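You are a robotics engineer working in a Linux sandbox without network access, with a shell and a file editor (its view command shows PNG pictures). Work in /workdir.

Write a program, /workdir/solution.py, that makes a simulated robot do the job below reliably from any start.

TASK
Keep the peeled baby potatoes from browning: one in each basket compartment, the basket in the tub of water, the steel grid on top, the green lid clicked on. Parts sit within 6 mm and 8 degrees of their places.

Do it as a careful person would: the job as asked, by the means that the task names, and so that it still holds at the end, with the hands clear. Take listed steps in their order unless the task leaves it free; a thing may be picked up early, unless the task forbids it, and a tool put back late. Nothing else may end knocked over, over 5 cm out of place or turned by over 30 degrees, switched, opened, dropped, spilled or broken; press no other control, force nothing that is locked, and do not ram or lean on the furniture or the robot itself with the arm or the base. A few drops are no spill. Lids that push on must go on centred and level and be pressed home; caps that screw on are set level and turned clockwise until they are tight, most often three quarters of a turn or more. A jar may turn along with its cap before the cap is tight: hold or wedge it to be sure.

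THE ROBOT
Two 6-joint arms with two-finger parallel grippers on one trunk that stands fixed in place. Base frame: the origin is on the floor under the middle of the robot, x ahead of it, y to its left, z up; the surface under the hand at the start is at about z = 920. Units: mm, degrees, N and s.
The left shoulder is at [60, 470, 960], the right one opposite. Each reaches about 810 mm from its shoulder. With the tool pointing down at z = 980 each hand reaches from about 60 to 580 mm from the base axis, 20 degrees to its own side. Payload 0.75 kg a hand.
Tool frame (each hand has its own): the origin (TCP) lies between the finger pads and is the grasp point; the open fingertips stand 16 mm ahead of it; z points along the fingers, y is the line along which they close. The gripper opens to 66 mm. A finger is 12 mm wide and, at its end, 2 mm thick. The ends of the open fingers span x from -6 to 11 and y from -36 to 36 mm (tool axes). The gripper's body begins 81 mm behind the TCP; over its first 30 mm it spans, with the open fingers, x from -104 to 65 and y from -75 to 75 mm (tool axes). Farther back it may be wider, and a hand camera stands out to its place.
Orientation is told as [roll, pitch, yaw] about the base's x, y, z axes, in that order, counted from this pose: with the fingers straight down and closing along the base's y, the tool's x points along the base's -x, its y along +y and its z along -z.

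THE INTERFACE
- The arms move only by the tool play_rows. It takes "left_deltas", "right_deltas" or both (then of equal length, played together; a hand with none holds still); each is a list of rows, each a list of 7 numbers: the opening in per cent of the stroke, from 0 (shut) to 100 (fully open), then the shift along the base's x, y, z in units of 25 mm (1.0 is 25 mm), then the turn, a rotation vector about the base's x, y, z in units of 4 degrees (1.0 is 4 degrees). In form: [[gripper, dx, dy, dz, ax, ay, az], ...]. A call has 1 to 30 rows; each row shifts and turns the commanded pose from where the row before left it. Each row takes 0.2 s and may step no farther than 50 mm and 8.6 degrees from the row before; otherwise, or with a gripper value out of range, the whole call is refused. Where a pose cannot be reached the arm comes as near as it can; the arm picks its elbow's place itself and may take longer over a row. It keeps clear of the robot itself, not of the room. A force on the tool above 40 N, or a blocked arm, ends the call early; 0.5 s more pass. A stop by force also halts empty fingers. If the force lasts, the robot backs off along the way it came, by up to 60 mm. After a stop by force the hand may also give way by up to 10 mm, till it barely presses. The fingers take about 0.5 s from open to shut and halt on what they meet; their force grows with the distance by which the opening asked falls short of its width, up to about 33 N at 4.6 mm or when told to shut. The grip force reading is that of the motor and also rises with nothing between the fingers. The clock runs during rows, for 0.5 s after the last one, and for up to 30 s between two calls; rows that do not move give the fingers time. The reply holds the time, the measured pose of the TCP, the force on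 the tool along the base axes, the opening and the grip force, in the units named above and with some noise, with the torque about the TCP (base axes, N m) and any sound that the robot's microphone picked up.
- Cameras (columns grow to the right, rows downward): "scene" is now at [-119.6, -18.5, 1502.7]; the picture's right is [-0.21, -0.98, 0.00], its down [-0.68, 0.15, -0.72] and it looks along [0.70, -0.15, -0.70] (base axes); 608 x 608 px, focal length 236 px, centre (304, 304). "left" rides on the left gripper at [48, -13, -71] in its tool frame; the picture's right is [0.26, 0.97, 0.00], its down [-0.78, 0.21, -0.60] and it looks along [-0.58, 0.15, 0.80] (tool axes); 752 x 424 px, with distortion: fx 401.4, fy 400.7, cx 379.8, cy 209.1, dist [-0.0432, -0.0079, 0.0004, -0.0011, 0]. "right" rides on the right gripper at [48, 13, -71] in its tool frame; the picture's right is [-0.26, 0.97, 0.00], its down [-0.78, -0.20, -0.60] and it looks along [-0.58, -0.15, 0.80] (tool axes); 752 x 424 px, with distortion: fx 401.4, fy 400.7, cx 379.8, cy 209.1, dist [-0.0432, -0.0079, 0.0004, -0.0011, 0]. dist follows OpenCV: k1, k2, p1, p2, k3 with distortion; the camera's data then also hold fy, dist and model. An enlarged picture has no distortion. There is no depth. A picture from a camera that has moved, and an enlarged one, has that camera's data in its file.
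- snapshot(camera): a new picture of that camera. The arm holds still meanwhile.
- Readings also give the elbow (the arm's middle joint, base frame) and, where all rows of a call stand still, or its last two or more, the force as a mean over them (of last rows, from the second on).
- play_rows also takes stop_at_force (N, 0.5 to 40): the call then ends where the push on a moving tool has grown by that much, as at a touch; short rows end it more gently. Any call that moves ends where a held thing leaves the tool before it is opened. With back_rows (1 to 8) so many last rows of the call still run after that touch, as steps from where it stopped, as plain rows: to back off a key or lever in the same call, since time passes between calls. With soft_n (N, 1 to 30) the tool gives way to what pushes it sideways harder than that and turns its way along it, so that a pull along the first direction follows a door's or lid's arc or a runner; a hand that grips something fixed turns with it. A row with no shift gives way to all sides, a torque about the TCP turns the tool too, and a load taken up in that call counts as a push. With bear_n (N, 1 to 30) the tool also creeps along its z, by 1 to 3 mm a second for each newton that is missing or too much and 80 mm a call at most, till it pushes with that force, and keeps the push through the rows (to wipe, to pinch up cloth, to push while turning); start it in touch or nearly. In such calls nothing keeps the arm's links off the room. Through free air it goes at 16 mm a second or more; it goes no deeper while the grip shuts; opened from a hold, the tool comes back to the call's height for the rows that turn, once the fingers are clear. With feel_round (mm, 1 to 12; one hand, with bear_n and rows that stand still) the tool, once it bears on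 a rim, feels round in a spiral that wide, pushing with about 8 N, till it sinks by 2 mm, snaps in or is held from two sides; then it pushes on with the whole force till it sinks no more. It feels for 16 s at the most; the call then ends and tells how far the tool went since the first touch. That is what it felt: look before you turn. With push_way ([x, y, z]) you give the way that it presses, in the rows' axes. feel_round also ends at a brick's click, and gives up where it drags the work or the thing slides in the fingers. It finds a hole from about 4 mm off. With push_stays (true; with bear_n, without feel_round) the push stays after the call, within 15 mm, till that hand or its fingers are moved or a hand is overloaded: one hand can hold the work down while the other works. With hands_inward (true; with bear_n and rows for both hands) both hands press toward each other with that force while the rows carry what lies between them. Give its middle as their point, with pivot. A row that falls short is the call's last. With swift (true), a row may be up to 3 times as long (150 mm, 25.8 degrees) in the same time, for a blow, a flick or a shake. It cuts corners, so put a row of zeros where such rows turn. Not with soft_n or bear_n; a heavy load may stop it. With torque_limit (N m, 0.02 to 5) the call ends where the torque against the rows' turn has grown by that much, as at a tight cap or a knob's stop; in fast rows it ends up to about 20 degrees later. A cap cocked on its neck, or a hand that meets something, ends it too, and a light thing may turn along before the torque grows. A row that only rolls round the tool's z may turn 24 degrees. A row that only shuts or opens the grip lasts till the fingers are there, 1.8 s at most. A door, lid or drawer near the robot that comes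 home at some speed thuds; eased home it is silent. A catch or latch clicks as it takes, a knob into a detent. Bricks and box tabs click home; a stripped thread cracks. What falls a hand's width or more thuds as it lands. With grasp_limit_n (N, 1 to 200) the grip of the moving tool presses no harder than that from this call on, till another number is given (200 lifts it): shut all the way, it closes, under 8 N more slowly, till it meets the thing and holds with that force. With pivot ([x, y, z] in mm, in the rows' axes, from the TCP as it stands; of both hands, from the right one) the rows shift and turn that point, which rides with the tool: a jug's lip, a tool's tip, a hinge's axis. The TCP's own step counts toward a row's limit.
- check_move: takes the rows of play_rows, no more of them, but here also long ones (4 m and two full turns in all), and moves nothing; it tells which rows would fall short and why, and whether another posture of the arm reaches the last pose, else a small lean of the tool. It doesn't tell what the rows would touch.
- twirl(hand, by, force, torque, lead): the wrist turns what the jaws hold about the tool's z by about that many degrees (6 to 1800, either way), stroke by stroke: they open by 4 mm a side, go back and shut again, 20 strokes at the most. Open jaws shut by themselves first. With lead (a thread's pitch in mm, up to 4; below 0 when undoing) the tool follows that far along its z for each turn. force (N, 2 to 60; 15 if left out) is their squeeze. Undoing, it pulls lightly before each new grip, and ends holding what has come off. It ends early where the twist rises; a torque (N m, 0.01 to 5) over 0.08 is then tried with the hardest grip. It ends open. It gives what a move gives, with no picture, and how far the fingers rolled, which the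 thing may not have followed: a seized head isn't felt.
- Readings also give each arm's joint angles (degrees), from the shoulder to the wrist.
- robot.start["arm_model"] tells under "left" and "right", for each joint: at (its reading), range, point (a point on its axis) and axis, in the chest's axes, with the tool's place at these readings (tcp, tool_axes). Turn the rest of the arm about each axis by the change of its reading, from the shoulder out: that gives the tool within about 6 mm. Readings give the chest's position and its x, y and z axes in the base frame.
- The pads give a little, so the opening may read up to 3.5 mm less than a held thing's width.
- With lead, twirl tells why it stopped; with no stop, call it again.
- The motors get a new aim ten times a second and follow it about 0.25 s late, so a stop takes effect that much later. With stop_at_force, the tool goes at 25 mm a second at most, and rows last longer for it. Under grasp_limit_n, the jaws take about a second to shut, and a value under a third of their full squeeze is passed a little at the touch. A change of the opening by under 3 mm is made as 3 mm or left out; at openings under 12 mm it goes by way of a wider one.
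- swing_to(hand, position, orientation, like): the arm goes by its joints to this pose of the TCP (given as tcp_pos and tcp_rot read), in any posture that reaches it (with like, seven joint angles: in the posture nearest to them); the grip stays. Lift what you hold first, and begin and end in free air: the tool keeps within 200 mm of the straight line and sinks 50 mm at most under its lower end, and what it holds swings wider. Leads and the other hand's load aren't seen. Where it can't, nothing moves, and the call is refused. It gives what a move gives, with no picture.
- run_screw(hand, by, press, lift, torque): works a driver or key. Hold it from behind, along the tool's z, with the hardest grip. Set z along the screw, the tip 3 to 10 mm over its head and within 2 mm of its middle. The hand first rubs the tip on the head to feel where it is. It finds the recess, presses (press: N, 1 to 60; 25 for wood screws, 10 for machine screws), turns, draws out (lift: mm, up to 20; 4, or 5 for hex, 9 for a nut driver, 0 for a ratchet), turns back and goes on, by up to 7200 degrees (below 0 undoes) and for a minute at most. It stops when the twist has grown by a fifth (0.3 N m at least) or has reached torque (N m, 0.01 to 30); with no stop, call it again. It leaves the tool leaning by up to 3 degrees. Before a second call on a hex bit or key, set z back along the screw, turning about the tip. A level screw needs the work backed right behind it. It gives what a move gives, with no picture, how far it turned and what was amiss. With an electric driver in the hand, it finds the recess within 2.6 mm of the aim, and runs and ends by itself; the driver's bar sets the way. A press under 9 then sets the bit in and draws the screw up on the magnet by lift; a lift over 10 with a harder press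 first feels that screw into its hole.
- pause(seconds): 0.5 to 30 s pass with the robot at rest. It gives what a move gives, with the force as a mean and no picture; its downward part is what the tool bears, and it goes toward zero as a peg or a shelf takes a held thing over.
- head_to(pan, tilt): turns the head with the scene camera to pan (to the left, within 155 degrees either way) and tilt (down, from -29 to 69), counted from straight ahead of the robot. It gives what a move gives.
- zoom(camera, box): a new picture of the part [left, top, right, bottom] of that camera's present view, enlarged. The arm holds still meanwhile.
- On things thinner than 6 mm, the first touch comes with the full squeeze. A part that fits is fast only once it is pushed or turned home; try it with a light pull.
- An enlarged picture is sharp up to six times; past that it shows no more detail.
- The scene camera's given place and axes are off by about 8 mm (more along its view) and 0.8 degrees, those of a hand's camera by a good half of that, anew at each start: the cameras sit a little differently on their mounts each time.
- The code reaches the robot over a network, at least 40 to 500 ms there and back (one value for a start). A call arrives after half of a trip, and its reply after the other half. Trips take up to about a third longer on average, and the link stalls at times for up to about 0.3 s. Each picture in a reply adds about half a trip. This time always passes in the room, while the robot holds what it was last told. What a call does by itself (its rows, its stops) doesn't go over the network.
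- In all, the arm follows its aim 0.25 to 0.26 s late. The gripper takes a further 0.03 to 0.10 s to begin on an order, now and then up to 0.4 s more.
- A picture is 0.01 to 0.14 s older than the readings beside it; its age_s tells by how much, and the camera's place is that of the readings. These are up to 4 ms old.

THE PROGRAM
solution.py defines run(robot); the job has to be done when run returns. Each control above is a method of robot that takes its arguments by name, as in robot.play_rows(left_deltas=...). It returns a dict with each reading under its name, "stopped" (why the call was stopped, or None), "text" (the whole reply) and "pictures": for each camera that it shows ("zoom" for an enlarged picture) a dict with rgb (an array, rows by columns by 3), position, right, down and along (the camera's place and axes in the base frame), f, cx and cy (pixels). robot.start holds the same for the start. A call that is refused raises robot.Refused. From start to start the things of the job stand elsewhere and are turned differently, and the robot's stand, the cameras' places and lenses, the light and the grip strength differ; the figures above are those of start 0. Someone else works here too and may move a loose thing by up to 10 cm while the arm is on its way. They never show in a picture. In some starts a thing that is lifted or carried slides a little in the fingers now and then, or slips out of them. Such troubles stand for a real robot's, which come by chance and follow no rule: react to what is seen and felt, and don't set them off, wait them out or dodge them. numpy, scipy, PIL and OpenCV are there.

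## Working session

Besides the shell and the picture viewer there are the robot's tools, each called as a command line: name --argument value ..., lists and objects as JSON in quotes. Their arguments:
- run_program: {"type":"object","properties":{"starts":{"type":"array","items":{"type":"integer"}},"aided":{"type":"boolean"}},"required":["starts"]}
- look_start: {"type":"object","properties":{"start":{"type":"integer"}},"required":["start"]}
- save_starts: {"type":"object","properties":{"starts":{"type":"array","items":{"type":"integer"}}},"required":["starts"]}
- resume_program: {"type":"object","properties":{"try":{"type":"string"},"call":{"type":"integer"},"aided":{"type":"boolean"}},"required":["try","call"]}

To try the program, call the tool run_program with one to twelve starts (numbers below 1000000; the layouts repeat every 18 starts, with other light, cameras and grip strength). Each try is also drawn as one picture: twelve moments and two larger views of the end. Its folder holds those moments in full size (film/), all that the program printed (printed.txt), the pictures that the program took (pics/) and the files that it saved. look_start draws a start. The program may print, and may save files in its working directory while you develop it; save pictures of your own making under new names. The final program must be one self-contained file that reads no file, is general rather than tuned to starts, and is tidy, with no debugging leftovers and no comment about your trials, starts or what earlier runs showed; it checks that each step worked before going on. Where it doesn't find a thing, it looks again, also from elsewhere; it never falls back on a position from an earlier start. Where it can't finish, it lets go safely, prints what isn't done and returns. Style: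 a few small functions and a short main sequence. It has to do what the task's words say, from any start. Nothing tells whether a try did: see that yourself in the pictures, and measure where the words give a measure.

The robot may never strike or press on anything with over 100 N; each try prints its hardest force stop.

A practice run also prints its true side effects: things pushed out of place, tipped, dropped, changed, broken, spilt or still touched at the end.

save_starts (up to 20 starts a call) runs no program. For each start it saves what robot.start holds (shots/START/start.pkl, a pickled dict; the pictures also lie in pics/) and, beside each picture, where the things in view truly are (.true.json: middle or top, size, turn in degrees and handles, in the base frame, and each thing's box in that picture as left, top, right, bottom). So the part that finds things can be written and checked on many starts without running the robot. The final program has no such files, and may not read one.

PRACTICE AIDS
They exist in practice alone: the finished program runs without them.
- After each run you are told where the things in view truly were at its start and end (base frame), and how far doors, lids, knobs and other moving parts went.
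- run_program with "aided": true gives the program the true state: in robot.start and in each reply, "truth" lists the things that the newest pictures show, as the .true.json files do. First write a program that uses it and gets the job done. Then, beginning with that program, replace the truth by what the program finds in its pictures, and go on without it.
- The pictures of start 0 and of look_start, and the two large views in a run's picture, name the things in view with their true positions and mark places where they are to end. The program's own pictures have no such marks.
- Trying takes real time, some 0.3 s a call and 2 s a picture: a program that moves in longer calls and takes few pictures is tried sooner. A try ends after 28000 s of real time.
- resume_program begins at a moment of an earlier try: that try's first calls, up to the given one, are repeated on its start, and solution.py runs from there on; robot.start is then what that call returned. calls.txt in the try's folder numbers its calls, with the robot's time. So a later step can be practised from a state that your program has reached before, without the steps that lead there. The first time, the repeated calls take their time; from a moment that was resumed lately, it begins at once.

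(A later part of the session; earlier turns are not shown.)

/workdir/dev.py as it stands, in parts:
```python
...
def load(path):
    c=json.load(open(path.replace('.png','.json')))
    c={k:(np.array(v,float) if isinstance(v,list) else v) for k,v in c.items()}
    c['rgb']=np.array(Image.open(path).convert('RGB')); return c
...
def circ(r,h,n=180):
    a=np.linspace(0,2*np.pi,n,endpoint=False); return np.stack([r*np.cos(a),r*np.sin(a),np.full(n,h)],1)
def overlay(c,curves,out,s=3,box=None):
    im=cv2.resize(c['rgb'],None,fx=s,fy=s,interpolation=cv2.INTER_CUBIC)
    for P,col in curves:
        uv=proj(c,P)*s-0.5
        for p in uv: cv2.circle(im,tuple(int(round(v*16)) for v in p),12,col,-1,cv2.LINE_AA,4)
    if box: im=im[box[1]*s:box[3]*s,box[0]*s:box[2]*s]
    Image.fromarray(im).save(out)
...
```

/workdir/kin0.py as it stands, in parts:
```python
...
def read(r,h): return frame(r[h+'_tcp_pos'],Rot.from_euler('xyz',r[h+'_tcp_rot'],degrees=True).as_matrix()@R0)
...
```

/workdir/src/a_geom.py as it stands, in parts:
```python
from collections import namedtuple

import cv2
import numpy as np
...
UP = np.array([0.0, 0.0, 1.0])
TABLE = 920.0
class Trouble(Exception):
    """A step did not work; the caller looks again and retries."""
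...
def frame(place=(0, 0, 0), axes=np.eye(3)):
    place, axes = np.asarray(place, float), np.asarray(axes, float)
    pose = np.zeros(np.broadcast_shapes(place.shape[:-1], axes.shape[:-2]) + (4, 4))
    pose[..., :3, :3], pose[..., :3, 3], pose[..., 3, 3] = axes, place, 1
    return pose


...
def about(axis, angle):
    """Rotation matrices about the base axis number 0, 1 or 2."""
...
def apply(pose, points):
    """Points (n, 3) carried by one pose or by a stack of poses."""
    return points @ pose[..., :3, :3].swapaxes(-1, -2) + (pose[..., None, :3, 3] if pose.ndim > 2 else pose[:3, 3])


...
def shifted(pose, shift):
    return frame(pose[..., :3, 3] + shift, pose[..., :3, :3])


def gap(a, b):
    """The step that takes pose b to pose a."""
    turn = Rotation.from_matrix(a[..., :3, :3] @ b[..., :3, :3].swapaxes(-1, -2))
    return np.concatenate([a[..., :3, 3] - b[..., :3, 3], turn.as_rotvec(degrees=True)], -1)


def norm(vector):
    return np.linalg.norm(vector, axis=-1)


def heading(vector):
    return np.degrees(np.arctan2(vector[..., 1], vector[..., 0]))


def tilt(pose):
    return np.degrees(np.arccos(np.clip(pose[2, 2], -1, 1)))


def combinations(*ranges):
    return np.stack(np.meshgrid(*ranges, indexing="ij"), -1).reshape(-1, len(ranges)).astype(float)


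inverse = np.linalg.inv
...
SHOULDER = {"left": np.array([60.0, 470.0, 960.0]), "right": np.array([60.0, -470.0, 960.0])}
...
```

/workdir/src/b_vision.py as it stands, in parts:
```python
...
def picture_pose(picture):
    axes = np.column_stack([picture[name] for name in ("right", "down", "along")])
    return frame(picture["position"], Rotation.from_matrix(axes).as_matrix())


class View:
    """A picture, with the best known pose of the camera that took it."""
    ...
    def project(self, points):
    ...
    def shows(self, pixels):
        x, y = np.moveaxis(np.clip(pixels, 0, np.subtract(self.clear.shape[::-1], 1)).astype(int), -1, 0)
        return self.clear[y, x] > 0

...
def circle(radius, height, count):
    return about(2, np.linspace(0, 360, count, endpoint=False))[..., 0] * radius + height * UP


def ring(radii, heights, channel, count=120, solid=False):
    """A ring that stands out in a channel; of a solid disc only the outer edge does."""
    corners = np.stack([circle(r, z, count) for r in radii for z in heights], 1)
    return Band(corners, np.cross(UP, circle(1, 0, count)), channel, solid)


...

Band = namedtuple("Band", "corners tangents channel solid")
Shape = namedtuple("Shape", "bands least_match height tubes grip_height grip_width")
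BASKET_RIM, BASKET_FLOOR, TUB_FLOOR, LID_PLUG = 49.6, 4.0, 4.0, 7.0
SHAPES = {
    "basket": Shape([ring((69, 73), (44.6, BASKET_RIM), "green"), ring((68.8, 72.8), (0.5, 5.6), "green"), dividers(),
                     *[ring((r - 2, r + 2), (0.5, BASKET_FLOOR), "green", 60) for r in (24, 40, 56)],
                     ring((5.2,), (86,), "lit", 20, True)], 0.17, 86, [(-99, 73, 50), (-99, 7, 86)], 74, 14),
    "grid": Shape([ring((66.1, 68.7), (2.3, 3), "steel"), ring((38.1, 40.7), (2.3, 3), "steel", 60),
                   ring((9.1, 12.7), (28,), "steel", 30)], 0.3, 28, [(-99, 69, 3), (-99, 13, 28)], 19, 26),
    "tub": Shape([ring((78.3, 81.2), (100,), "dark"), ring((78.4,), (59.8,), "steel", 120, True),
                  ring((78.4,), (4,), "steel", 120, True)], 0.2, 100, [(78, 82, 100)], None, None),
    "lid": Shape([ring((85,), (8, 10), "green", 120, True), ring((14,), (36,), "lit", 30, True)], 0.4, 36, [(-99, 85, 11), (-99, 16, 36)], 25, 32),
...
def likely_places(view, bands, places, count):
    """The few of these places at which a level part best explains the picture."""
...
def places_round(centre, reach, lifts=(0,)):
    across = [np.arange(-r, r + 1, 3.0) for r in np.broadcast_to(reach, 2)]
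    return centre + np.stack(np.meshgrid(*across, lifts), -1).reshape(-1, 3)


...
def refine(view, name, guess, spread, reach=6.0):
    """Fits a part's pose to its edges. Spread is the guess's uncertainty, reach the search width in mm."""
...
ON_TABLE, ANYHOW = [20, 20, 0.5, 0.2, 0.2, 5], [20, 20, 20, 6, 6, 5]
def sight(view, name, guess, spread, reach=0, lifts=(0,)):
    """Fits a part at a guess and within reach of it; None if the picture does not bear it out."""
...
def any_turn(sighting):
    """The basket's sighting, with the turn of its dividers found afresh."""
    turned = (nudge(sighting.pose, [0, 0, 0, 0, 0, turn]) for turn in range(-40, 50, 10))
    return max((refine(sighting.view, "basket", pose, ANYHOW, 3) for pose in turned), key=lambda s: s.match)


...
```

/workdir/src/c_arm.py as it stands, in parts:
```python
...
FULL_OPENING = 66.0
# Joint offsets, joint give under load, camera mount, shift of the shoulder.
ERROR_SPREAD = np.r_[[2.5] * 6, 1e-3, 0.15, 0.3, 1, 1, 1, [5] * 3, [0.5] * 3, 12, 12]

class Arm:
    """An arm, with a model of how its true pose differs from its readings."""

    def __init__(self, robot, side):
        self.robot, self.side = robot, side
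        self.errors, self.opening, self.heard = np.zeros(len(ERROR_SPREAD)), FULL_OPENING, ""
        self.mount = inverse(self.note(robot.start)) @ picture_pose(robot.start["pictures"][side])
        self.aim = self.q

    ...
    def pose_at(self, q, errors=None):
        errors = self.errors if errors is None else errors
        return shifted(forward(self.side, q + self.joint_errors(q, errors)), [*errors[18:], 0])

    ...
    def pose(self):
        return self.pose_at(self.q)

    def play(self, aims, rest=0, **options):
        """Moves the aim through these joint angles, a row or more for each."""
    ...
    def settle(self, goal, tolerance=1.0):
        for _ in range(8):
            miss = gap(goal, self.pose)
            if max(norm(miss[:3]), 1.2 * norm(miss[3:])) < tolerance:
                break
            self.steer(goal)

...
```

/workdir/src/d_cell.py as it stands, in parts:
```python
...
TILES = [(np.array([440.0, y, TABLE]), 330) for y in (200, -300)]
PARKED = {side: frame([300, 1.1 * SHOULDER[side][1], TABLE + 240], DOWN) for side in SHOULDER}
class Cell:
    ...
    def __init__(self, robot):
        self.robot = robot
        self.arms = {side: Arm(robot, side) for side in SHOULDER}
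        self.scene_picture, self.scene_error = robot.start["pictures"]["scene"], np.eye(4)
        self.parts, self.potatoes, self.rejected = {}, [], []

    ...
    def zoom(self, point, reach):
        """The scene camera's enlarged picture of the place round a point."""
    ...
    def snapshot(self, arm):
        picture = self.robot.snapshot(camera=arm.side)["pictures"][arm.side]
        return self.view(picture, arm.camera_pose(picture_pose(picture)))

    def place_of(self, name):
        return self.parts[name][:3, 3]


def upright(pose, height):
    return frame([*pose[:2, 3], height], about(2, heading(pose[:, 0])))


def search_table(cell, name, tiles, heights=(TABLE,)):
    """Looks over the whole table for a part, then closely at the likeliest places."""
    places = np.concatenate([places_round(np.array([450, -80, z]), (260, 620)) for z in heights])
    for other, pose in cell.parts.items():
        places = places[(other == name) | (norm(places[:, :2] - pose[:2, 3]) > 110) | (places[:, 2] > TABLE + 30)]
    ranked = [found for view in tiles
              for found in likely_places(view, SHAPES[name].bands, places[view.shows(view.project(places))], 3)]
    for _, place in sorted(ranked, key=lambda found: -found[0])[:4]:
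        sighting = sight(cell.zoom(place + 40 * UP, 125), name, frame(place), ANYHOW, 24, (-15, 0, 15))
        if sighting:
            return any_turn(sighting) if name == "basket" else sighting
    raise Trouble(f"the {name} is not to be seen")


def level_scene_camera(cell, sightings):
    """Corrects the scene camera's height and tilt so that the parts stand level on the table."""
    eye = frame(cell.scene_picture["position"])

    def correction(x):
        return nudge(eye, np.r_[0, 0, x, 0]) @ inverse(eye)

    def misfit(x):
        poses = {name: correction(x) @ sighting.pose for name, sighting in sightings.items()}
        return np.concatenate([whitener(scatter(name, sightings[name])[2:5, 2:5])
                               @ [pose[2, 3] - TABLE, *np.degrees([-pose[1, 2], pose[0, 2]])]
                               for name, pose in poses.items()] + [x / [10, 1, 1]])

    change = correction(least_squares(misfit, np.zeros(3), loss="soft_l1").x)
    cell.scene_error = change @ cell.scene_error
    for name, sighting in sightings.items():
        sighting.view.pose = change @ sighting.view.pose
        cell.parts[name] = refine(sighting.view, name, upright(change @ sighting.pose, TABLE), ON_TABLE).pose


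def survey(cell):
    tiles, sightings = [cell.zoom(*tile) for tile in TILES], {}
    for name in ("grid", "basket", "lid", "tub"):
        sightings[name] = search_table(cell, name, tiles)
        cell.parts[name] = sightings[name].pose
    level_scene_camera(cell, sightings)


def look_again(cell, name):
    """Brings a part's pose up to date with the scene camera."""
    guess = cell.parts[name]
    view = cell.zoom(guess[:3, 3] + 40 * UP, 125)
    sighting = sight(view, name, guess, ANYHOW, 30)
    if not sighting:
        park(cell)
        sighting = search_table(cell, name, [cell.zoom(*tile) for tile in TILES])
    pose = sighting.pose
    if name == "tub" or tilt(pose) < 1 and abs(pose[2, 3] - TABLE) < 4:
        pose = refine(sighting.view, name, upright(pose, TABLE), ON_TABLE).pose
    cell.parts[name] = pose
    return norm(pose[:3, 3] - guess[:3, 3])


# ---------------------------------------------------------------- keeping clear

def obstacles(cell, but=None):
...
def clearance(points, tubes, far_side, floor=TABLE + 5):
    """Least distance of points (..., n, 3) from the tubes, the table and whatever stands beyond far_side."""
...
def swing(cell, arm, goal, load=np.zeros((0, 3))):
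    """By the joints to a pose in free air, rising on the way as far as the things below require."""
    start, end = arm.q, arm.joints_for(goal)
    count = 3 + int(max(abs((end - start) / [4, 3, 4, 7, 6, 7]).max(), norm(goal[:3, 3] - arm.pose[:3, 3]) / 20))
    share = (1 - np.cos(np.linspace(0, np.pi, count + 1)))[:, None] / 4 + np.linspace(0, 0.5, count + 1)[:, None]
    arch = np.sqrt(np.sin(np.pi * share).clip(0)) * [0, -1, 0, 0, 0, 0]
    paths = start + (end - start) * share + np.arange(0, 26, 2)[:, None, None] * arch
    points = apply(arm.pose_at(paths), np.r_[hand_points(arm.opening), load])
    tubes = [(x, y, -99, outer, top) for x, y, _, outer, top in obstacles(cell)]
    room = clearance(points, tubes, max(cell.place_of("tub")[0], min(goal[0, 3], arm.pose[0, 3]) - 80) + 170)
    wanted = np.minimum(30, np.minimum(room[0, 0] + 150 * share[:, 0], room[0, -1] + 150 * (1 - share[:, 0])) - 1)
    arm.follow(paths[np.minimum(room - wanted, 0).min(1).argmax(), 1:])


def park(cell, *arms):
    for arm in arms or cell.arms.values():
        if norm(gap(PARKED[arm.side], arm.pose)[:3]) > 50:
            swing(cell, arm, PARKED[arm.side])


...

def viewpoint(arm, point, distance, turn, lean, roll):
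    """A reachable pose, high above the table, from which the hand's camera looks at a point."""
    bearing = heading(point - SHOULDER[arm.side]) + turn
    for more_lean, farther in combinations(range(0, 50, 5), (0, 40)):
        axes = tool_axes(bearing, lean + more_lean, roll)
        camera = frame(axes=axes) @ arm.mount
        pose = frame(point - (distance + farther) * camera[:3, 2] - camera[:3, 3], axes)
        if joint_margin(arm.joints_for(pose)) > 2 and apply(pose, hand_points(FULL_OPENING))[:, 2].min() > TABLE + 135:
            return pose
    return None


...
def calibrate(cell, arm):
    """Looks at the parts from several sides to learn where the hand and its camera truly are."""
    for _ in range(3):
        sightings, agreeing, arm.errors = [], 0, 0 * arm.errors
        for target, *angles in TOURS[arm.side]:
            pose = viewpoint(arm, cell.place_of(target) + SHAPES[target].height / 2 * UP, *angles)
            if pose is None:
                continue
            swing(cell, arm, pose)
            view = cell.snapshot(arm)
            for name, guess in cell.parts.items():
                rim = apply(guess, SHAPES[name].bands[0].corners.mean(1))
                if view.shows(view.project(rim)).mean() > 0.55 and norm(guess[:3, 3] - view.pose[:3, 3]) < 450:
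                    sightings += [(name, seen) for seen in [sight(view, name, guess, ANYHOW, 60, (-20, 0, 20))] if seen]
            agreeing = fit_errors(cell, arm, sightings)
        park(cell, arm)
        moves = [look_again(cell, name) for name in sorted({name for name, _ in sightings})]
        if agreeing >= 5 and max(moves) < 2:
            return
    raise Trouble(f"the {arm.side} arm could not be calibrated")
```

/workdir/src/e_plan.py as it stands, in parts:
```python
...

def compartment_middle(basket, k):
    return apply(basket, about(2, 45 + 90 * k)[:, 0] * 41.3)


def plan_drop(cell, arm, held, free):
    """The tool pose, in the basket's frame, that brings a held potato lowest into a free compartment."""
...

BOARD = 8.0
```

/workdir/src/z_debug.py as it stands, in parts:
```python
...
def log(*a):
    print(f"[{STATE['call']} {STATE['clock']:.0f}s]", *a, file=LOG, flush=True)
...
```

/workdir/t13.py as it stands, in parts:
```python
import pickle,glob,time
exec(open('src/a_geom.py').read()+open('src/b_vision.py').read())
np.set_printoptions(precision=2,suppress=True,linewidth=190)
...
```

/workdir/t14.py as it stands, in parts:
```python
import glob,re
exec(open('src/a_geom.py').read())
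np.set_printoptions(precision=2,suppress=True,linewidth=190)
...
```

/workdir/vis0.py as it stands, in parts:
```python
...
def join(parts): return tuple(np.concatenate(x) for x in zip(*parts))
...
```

```bash
cd /workdir; cat > t15.py <<'EOF'
import sys; sys.path.insert(0,'.')
exec(''.join(open(f'src/{n}.py').read() for n in ('a_geom','b_vision')))
from dev import load, overlay, circ
np.set_printoptions(precision=1, suppress=True)
c=load('runs/007_start0/pics/354_zoom.png')
v=View(c,picture_pose(c))
t=sight(v,'tub',frame([395,-190,920]),ANYHOW,30,(-15,0,15)); print('tub',t.match,t.pose[:3,3],tilt(t.pose))
b=sight(v,'basket',shifted(t.pose,6*UP),ANYHOW,10); b=any_turn(b); print('basket',b.match,b.pose[:3,3],tilt(b.pose),heading(b.pose[:,0]), (inverse(t.pose)@b.pose)[:3,3])
cur=[(apply(t.pose,circ(78.3,100)),(255,0,0)),(apply(t.pose,circ(78.4,59.8)),(0,0,255)),(apply(b.pose,circ(73,49.6)),(255,255,0)),(apply(b.pose,circ(69,49.6)),(255,255,0)),(apply(b.pose,circ(5.2,86,20)),(255,0,255)),(apply(b.pose,circ(7,58,20)),(255,0,255)),(apply(b.pose,circ(72.8,.5)),(0,255,255))]
overlay(c,cur,'tmp/o.png',2)
EOF
python3 t15.py
```

```text
tub 0.2599974125883416 [ 380.5 -198.4  929.7] 1.124796916958379Traceback (most recent call last):
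  File "/workdir/t15.py", line 8, in <module>
    b=sight(v,'basket',shifted(t.pose,6*UP),ANYHOW,10); b=any_turn(b); print('basket',b.match,b.pose[:3,3],tilt(b.pose),heading(b.pose[:,0]), (inverse(t.pose)@b.pose)[:3,3])
                                                          ~~~~~~~~^^^
  File "<string>", line 336, in any_turn
  File "<string>", line 336, in <genexpr>
  File "<string>", line 335, in <genexpr>
AttributeError: 'NoneType' object has no attribute 'pose'
```

View /workdir/tmp/o.png

```text
The path /workdir/tmp/o.png does not exist. Please provide a valid path.
```

```bash
cd /workdir; cat > t15.py <<'EOF'
import sys; sys.path.insert(0,'.')
exec(''.join(open(f'src/{n}.py').read() for n in ('a_geom','b_vision')))
from dev import load, overlay, circ
np.set_printoptions(precision=1, suppress=True)
c=load('runs/007_start0/pics/354_zoom.png')
v=View(c,picture_pose(c))
t=sight(v,'tub',frame([395,-190,920]),ANYHOW,30,(-15,0,15)); print('tub',t.match,t.pose[:3,3],tilt(t.pose))
b=refine(v,'basket',shifted(t.pose,6*UP),[3,3,1,.5,.5,5]); print('basket',b.match,b.pose[:3,3],tilt(b.pose),heading(b.pose[:,0]), (inverse(t.pose)@b.pose)[:3,3])
cur=[(apply(t.pose,circ(78.3,100)),(255,0,0)),(apply(t.pose,circ(78.4,59.8)),(0,0,255)),(apply(b.pose,circ(73,49.6)),(255,255,0)),(apply(b.pose,circ(69,49.6)),(255,255,0)),(apply(b.pose,circ(5.2,86,20)),(255,0,255)),(apply(b.pose,circ(7,58,20)),(255,0,255)),(apply(b.pose,circ(72.8,.5)),(0,255,255))]
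overlay(c,cur,'tmp/o.png',2)
EOF
python3 t15.py
```

```text
tub 0.2599974125883416 [ 380.5 -198.4  929.7] 1.124796916958379
basket 0.1161682674636189 [ 384.3 -199.3  936.6] 1.0890586148721448 3.935865434189047 [ 3.8 -1.1  6.9]
```

View /workdir/tmp/o.png

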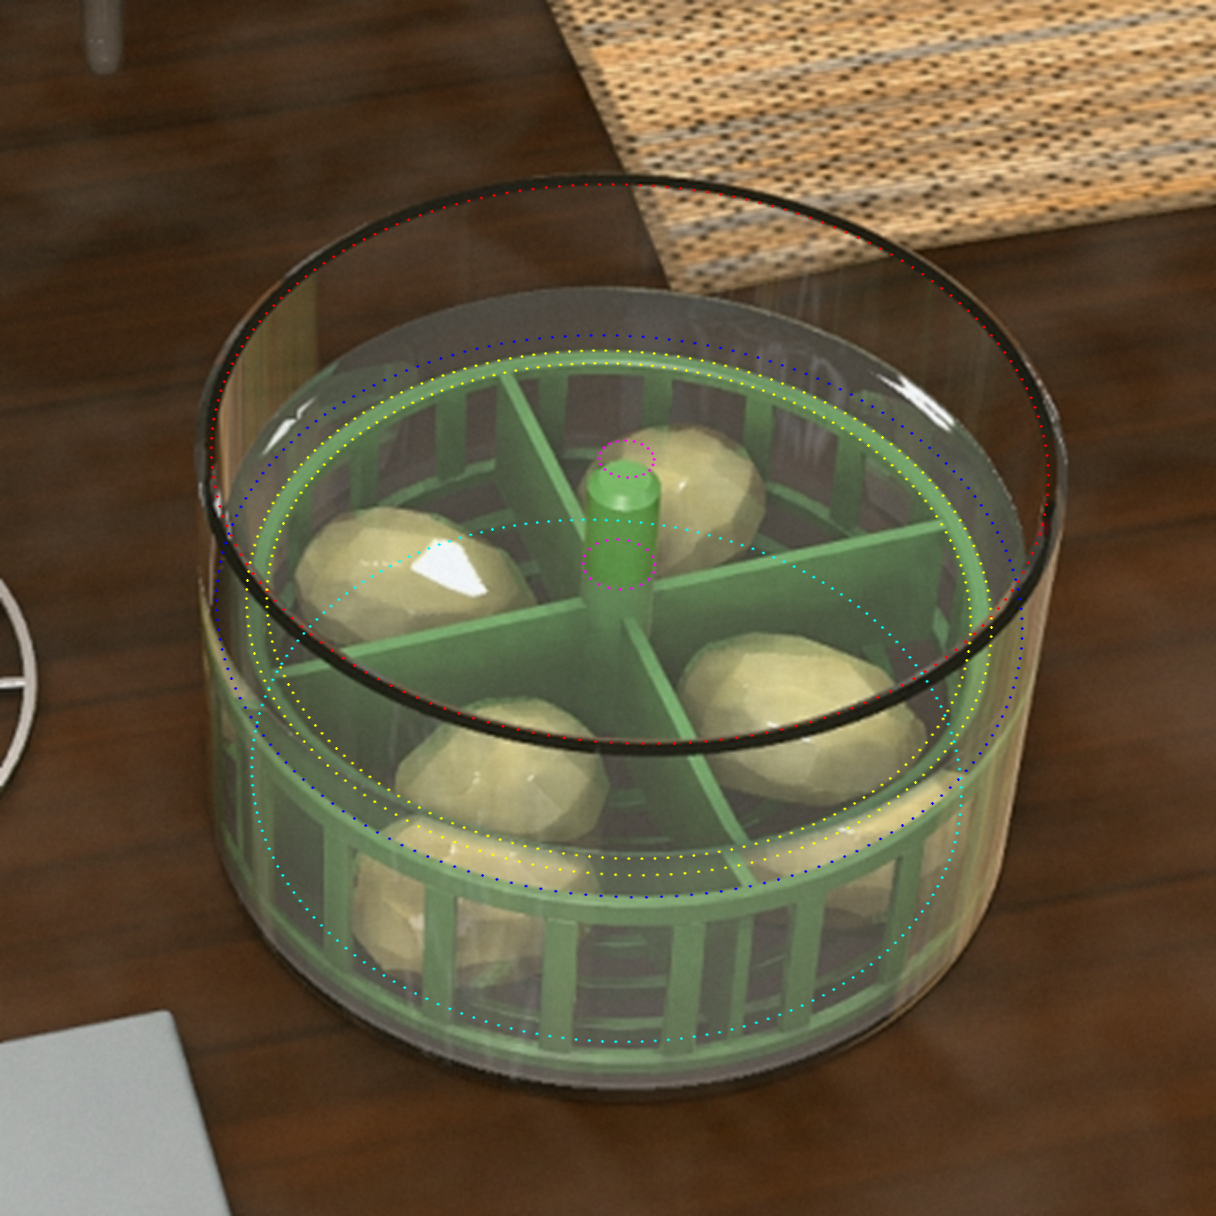

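```bash
cd /workdir; sed -n '60,63p' runs/007_start0/calls.txt | cut -c1-500; ls runs/003_start0 runs/004_start0 runs/005_start0 runs/006_start1; python3 - <<'EOF'
import pickle
for r in ('003_start0','004_start0','005_start0','006_start1'):
    try:
        L=pickle.load(open(f'runs/{r}/log.pkl','rb'))
        print(r,type(L),len(L)); x=L[5] if isinstance(L,list) else L
        print(type(x), list(x.keys())[:30] if isinstance(x,dict) else [type(i) for i in x])
    except Exception as e: print(r,e)
EOF
```

```text
60 129.2 s play_rows
61 131.6 s play_rows
62 132.8 s play_rows
63 134.0 s play_rows
runs/003_start0:
calls.txt
film
film.png
log.pkl
pics
printed.txt
solution.py

runs/004_start0:
calls.txt
film
film.png
log.pkl
pics
printed.txt
solution.py

runs/005_start0:
calls.txt
film
film.png
pics
printed.txt
solution.py

runs/006_start1:
calls.txt
film
film.png
pics
printed.txt
solution.py
003_start0 <class 'list'> 23
<class 'tuple'> [<class 'str'>, <class 'dict'>]
004_start0 <class 'list'> 77
<class 'tuple'> [<class 'str'>, <class 'dict'>]
005_start0 [Errno 2] No such file or directory: 'runs/005_start0/log.pkl'
006_start1 [Errno 2] No such file or directory: 'runs/006_start1/log.pkl'
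```

```bash
cd /workdir; cat > t15.py <<'EOF'
import sys; sys.path.insert(0,'.')
exec(''.join(open(f'src/{n}.py').read() for n in ('a_geom','b_vision')))
from dev import load, overlay, circ
np.set_printoptions(precision=1, suppress=True)
SHAPES['rim']=Shape([ring((78.3, 81.2), (100,), "dark")],0.1,100,[],None,None)
for n in ('354_zoom','328_zoom','318_zoom'):
    c=load(f'runs/007_start0/pics/{n}.png')
    v=View(c,picture_pose(c))
    t=sight(v,'rim',frame([395,-190,930]),ANYHOW,30); print('rim',t.match,t.pose[:3,3],tilt(t.pose))
c=load(f'runs/007_start0/pics/354_zoom.png')
v=View(c,picture_pose(c))
t=sight(v,'tub',frame([395,-190,920]),ANYHOW,30,(-15,0,15))
g=v.channels['green']
im=np.clip(g*2.5,0,255).astype(np.uint8)
cv2.imwrite('tmp/o.png',cv2.resize(np.c_[im[200:340,250:380],c['rgb'][200:340,250:380,1]],None,fx=5,fy=5,interpolation=cv2.INTER_CUBIC))
print(g[228:330:4,311].round())
print(g[270,285:340:2].round())
EOF
python3 t15.py
```

```text
rim 0.6442181888651535 [ 385.2 -200.2  925.9] 1.3340328102207464
rim 0.5105514868876769 [ 379.6 -198.3  925.9] 1.6953725002320492
rim 0.5091914924082287 [ 380.2 -198.4  927.3] 1.2800550268900481
[ 1. 59. 60. 60. 61. 46. 43. 51. 55. 56. 54. 55. 53. 53. 51. 54. 48. 37.
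 34. 33. 33. 25. 19. 18. 20. 18.]
[18. 19. 23. 28. 34. 43. 49. 52. 53. 51. 53. 52. 55. 54. 55. 55. 54. 52.
 48. 47. 43. 29.  4. -3. -4. -5. -4. -4.]
```

View /workdir/tmp/o.png

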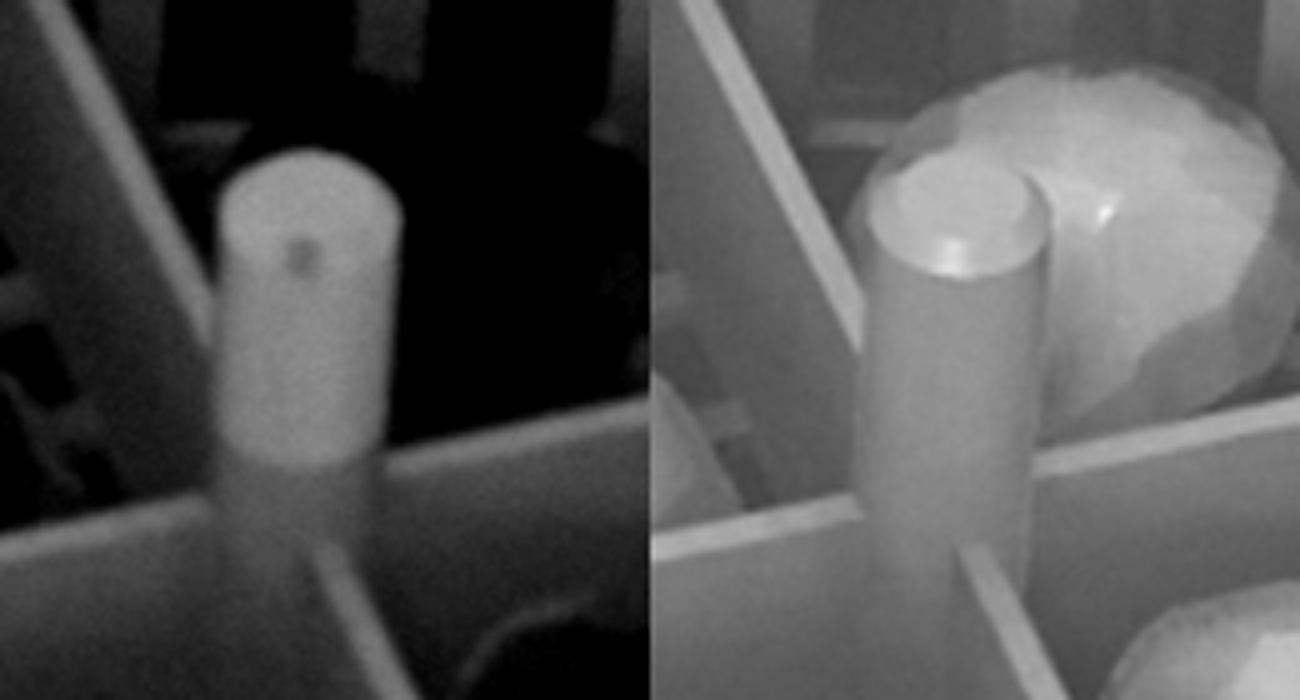

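```bash
cd /workdir; cat > t15.py <<'EOF'
import sys; sys.path.insert(0,'.')
exec(''.join(open(f'src/{n}.py').read() for n in ('a_geom','b_vision')))
from dev import load, overlay, circ
np.set_printoptions(precision=1, suppress=True)
c=load(f'runs/007_start0/pics/354_zoom.png')
v=View(c,picture_pose(c))
t=sight(v,'tub',frame([395,-190,920]),ANYHOW,30,(-15,0,15))
for w in (58,60,61,62,63,64):
    SHAPES['post']=Shape([ring((7,), (w,84), "green",60,True)],0.1,100,[],None,None)
    rs=[refine(v,'post',shifted(t.pose,[dx,dy,6]),[5,5,.3,.2,.2,1],4) for dx in (-4,0,4) for dy in (-4,0,4)]
    print(w,[f"{r.match:.2f} {(inverse(t.pose)@r.pose)[:3,3]}" for r in rs[::2]])
EOF
python3 t15.py
```

```text
58 ['0.12 [ 0.7 -4.3  5.9]', '0.13 [2.1 3.1 6.1]', '0.09 [-1.5  0.5  6. ]', '0.12 [ 0.8 -4.2  5.9]', '0.13 [3.2 2.9 6.1]']
60 ['0.14 [-0.7 -3.5  5.9]', '0.13 [1.1 2.9 6.1]', '0.13 [-1.4  0.8  6. ]', '0.15 [-0.6 -3.3  5.9]', '0.15 [1.3 2.8 6.1]']
61 ['0.14 [-1.1 -3.1  5.9]', '0.15 [0.8 2.5 6.1]', '0.13 [0.8 2.3 6. ]', '0.17 [-1.  -3.3  5.9]', '0.14 [1.  2.6 6. ]']
62 ['0.11 [-1.3 -2.7  6. ]', '0.18 [0.2 2.3 6.1]', '0.17 [0.3 2.3 6. ]', '0.13 [-0.9 -2.6  5.9]', '0.16 [0.6 2.3 6. ]']
63 ['0.07 [-1.8 -2.2  6. ]', '0.23 [-0.4  1.7  6. ]', '0.22 [-0.4  1.7  6. ]', '0.16 [-1.2 -1.3  5.9]', '0.19 [-0.1  1.9  6. ]']
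64 ['0.21 [-1.5 -0.4  6. ]', '0.15 [-0.5  1.7  6. ]', '0.16 [-0.2  1.9  6. ]', '0.13 [-1.3 -1.   6. ]', '0.16 [-0.1  1.9  6. ]']
```

```bash
cd /workdir; cat > t15.py <<'EOF'
import sys; sys.path.insert(0,'.')
exec(''.join(open(f'src/{n}.py').read() for n in ('a_geom','b_vision')))
from dev import load, overlay, circ
np.set_printoptions(precision=1, suppress=True)
c=load(f'runs/007_start0/pics/354_zoom.png')
v=View(c,picture_pose(c))
t=sight(v,'tub',frame([395,-190,920]),ANYHOW,30,(-15,0,15))
def post_outline(w):
    ends = circle(7, 0, 30); ends[:, 2] = np.where(ends[:, 0] > 0, 84, w)
    sides = combinations((0,), (-7, 7), range(64, 84, 2))
    tangents = np.r_[np.cross(UP, ends), -sides[:, 1:2] * UP] / 7
    return Band(np.r_[ends, sides][:, None], tangents, "green", True)
for w in (62,63,64,65,66):
    SHAPES['post']=Shape([post_outline(w)],0.1,100,[],None,None)
    g=t.pose@frame(axes=about(2,heading(t.pose[:3,3]-v.pose[:3,3])))
    rs=[refine(v,'post',shifted(g,[dx,dy,6]),[5,5,.3,.2,.2,1],4) for dx in (-4,0,4) for dy in (-4,0,4)]
    print(w,[f"{r.match:.2f} {(inverse(t.pose)@r.pose)[:3,3]}" for r in rs[::2]])
EOF
python3 t15.py
```

```text
62 ['0.42 [-1.4  0.5  6. ]', '0.42 [-1.5  0.6  6. ]', '0.42 [-1.4  0.5  6. ]', '0.42 [-1.3  0.5  6. ]', '0.07 [3.7 5.5 6.1]']
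63 ['0.42 [-1.3  0.5  6. ]', '0.41 [-1.3  0.5  6. ]', '0.42 [-1.2  0.5  6. ]', '0.42 [-1.1  0.5  6. ]', '0.06 [3.6 4.6 6.1]']
64 ['0.65 [-1.3  0.5  6. ]', '0.65 [-1.4  0.5  6. ]', '0.65 [-1.3  0.5  6. ]', '0.27 [ 4.3 -1.5  6. ]', '0.07 [3.7 5.5 6.1]']
65 ['0.49 [-1.6  0.6  6. ]', '0.50 [-1.6  0.6  6. ]', '0.49 [-1.6  0.6  6. ]', '0.25 [ 3.5 -1.2  6. ]', '0.07 [3.7 5.5 6.1]']
66 ['0.48 [-1.5  0.5  6. ]', '0.46 [-1.5  0.6  6. ]', '0.47 [-1.5  0.5  6. ]', '0.26 [ 2.6 -0.9  6. ]', '0.07 [3.7 5.5 6.1]']
```

```bash
cd /workdir; rm -f src/collect.py; python3 - <<'EOF'
import re
def sub(path, old, new, count=1):
    s=open(path).read(); assert old in s, (path, old); open(path,'w').write(s.replace(old,new,count))
b='src/b_vision.py'
sub(b,'''Band = namedtuple("Band", "corners tangents channel solid")
Shape = namedtuple("Shape", "bands least_match height tubes grip_height grip_width")
BASKET_RIM, BASKET_FLOOR, TUB_FLOOR, LID_PLUG = 49.6, 4.0, 4.0, 7.0
''','''def post_outline():
    """The end of the basket's post that stands out of the water, as seen from the side of its negative x."""
    ends, sides = circle(7, 0, 30), combinations((0,), (-7, 7), range(66, 84, 2))
    ends[:, 2] = np.where(ends[:, 0] > 0, 84, 64)
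    return Band(np.r_[ends, sides][:, None], np.r_[np.cross(UP, ends), -sides[:, 1:2] * UP] / 7, "green", True)


Band = namedtuple("Band", "corners tangents channel solid")
Shape = namedtuple("Shape", "bands least_match height tubes grip_height grip_width", defaults=[None] * 4)
BASKET_RIM, BASKET_FLOOR, BOARD = 49.6, 4.0, 8.0
SEATS = {"basket": 6.0, "grid": 6.0 + BASKET_RIM, "lid": 93.0}
''')
sub(b,'''0.2, 100, [(78, 82, 100)], None, None),''','''0.2, 100, [(78, 82, 100)]),
    "rim": Shape([ring((78.3, 81.2), (100,), "dark")], 0.25),
    "post": Shape([post_outline()], 0.25),''')
sub('src/e_plan.py','''

BOARD = 8.0
''','')
sub('src/e_plan.py','''def compartment_middle(basket, k):
    return apply(basket, about(2, 45 + 90 * k)[:, 0] * 41.3)


''','')
c='src/c_arm.py'
sub(c,'''        self.errors, self.opening, self.heard = np.zeros(len(ERROR_SPREAD)), FULL_OPENING, ""
''','''        self.errors, self.opening, self.heard = np.zeros(len(ERROR_SPREAD)), FULL_OPENING, ""
        self.load, self.held, self.taken_from = None, None, None
''')
sub(c,'''            miss = gap(goal, self.pose)
            if max(norm(miss[:3]), 1.2 * norm(miss[3:])) < tolerance:
''','''            if size(gap(goal, self.pose)) < tolerance:
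''')
sub(c,'''class Arm:''','''def size(miss):
    """How much a step matters: most of all its sideways shift and its tilt."""
    return max(norm(miss[:3] * [1, 1, 0.5]), norm(miss[3:] * [1.2, 1.2, 0.5]))


class Arm:''')
s=open(c).read()
s+='''
    def press(self, force):
        """Leads each joint by just what makes the tool push straight down with this force."""
        slope = (self.pose_at(self.q + np.eye(6) / 100)[:, 2, 3] - self.pose[2, 3]) * 100
        lead = -force * np.degrees(slope) / 1000 / JOINT_STIFFNESS
        self.play(list(np.linspace(self.aim, self.q + np.degrees(lead), 4)[1:]), 2)
'''
s=s.replace('''# Joint offsets''','''JOINT_STIFFNESS = np.array([80, 80, 80, 10, 10, 10.0])  # N m a radian
# Joint offsets''')
open(c,'w').write(s)

d='src/d_cell.py'
s=open(d).read()
i=s.index('def search_table'); j=s.index('def level_scene_camera')
s=s[:i]+'''def scene_tiles(cell):
    return [cell.zoom(*tile) for tile in TILES]


def hand_views(cell):
    """Pictures of the table from above, beginning with the places that the scene camera sees worst."""
    middle = cell.parts.get("tub", frame([440, -80, TABLE]))[:3, 3]
    for x, y in combinations((120, -70), (0, 190, -190, 380, -380)):
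        point = middle + [x, y, 0]
        arm = min(cell.arms.values(), key=lambda arm: norm(point - SHOULDER[arm.side]))
        pose = viewpoint(arm, point, 320, 0, 25, 180, 165)
        if pose is not None:
            park(cell, but=arm)
            swing(cell, arm, pose)
            yield cell.snapshot(arm)


def search_table(cell, name, tiles):
    """Looks over the whole table for a part, then closely at the likeliest places, then with the hands' cameras."""
    places = places_round(np.array([450, -80, TABLE]), (260, 620))
    for other, pose in cell.parts.items():
        places = places[(other == name) | (norm(places[:, :2] - pose[:2, 3]) > 110)]

    def likely(view, count):
        shown = places[view.shows(view.project(places))]
        return likely_places(view, SHAPES[name].bands, shown, count) if len(shown) else []

    ranked = sorted((found for view in tiles for found in likely(view, 3)), key=lambda found: -found[0])
    for view, place in chain(((cell.zoom(place + 40 * UP, 125), place) for _, place in ranked[:4]),
                             ((view, place) for view in hand_views(cell) for _, place in likely(view, 2))):
        sighting = sight(view, name, frame(place), ANYHOW, 24, (-15, 0, 15))
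        if sighting:
            return any_turn(sighting) if name == "basket" else sighting
    raise Trouble(f"the {name} is not to be seen")


'''+s[j:]
s=s.replace("tiles, sightings = [cell.zoom(*tile) for tile in TILES], {}","tiles, sightings = scene_tiles(cell), {}")
i=s.index('def look_again'); j=s.index('# ---------------------------------------------------------------- keeping clear')
s=s[:i]+'''def look_again(cell, name):
    """Brings a part's pose up to date with the scene camera; tells how far it has moved."""
    guess, model = cell.parts[name], "rim" if name == "tub" else name
    sighting = sight(cell.zoom(guess[:3, 3] + 40 * UP, 125), model, guess, ON_TABLE if name == "tub" else ANYHOW, 30)
    if not sighting:
        if any(arm.load is not None for arm in cell.arms.values()):
            raise Trouble(f"the {name} is not where it was")
        park(cell)
        sighting = search_table(cell, model, scene_tiles(cell))
    pose = any_turn(sighting).pose if name == "basket" else sighting.pose
    if name == "tub" or tilt(pose) < 1 and abs(pose[2, 3] - TABLE) < 4:
        pose = refine(sighting.view, model, upright(pose, TABLE), ON_TABLE).pose
    cell.parts[name] = pose
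    return norm(pose[:3, 3] - guess[:3, 3])


'''+s[j:]
s=s.replace('''        places = places[(other == name) | (norm(places[:, :2] - pose[:2, 3]) > 110)]''','''        if SHAPES[other].bands[0].channel != SHAPES[name].bands[0].channel and name != "rim":
            places = places[norm(places[:, :2] - pose[:2, 3]) > 110]''') if False else s
s=s.replace('''    room = clearance(points, tubes, max(cell.place_of("tub")[0], min(goal[0, 3], arm.pose[0, 3]) - 80) + 170)''','''    room = clearance(points, tubes, max(cell.parts.get("tub", frame())[0, 3], min(goal[0, 3], arm.pose[0, 3]) - 80) + 170)''')
s=s.replace('''def park(cell, *arms):
    for arm in arms or cell.arms.values():
        if norm(gap(PARKED[arm.side], arm.pose)[:3]) > 50:''','''def park(cell, but=None):
    for arm in cell.arms.values():
        if arm is not but and norm(gap(PARKED[arm.side], arm.pose)[:3]) > 50:''')
s=s.replace("        park(cell, arm)\n","        park(cell)\n")
s=s.replace("def viewpoint(arm, point, distance, turn, lean, roll):","def viewpoint(arm, point, distance, turn, lean, roll, height=135):").replace("min() > TABLE + 135:","min() > TABLE + height:")
s=s.replace("self.parts, self.potatoes, self.rejected = {}, [], []","self.parts, self.potatoes, self.missed = {}, [], []")
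open(d,'w').write(s)
sub('src/a_geom.py','from collections import namedtuple\n','from collections import namedtuple\nfrom itertools import chain\n')
EOF
grep -n "search_table" -A8 src/d_cell.py | head -30
```

```text
63:def search_table(cell, name, tiles):
64-    """Looks over the whole table for a part, then closely at the likeliest places, then with the hands' cameras."""
65-    places = places_round(np.array([450, -80, TABLE]), (260, 620))
66-    for other, pose in cell.parts.items():
67-        places = places[(other == name) | (norm(places[:, :2] - pose[:2, 3]) > 110)]
68-
69-    def likely(view, count):
70-        shown = places[view.shows(view.project(places))]
71-        return likely_places(view, SHAPES[name].bands, shown, count) if len(shown) else []
--
105:        sightings[name] = search_table(cell, name, tiles)
106-        cell.parts[name] = sightings[name].pose
107-    level_scene_camera(cell, sightings)
108-
109-
110-def look_again(cell, name):
111-    """Brings a part's pose up to date with the scene camera; tells how far it has moved."""
112-    guess, model = cell.parts[name], "rim" if name == "tub" else name
113-    sighting = sight(cell.zoom(guess[:3, 3] + 40 * UP, 125), model, guess, ON_TABLE if name == "tub" else ANYHOW, 30)
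--
118:        sighting = search_table(cell, model, scene_tiles(cell))
119-    pose = any_turn(sighting).pose if name == "basket" else sighting.pose
120-    if name == "tub" or tilt(pose) < 1 and abs(pose[2, 3] - TABLE) < 4:
121-        pose = refine(sighting.view, model, upright(pose, TABLE), ON_TABLE).pose
122-    cell.parts[name] = pose
123-    return norm(pose[:3, 3] - guess[:3, 3])
124-
125-
126-# ---------------------------------------------------------------- keeping clear
```

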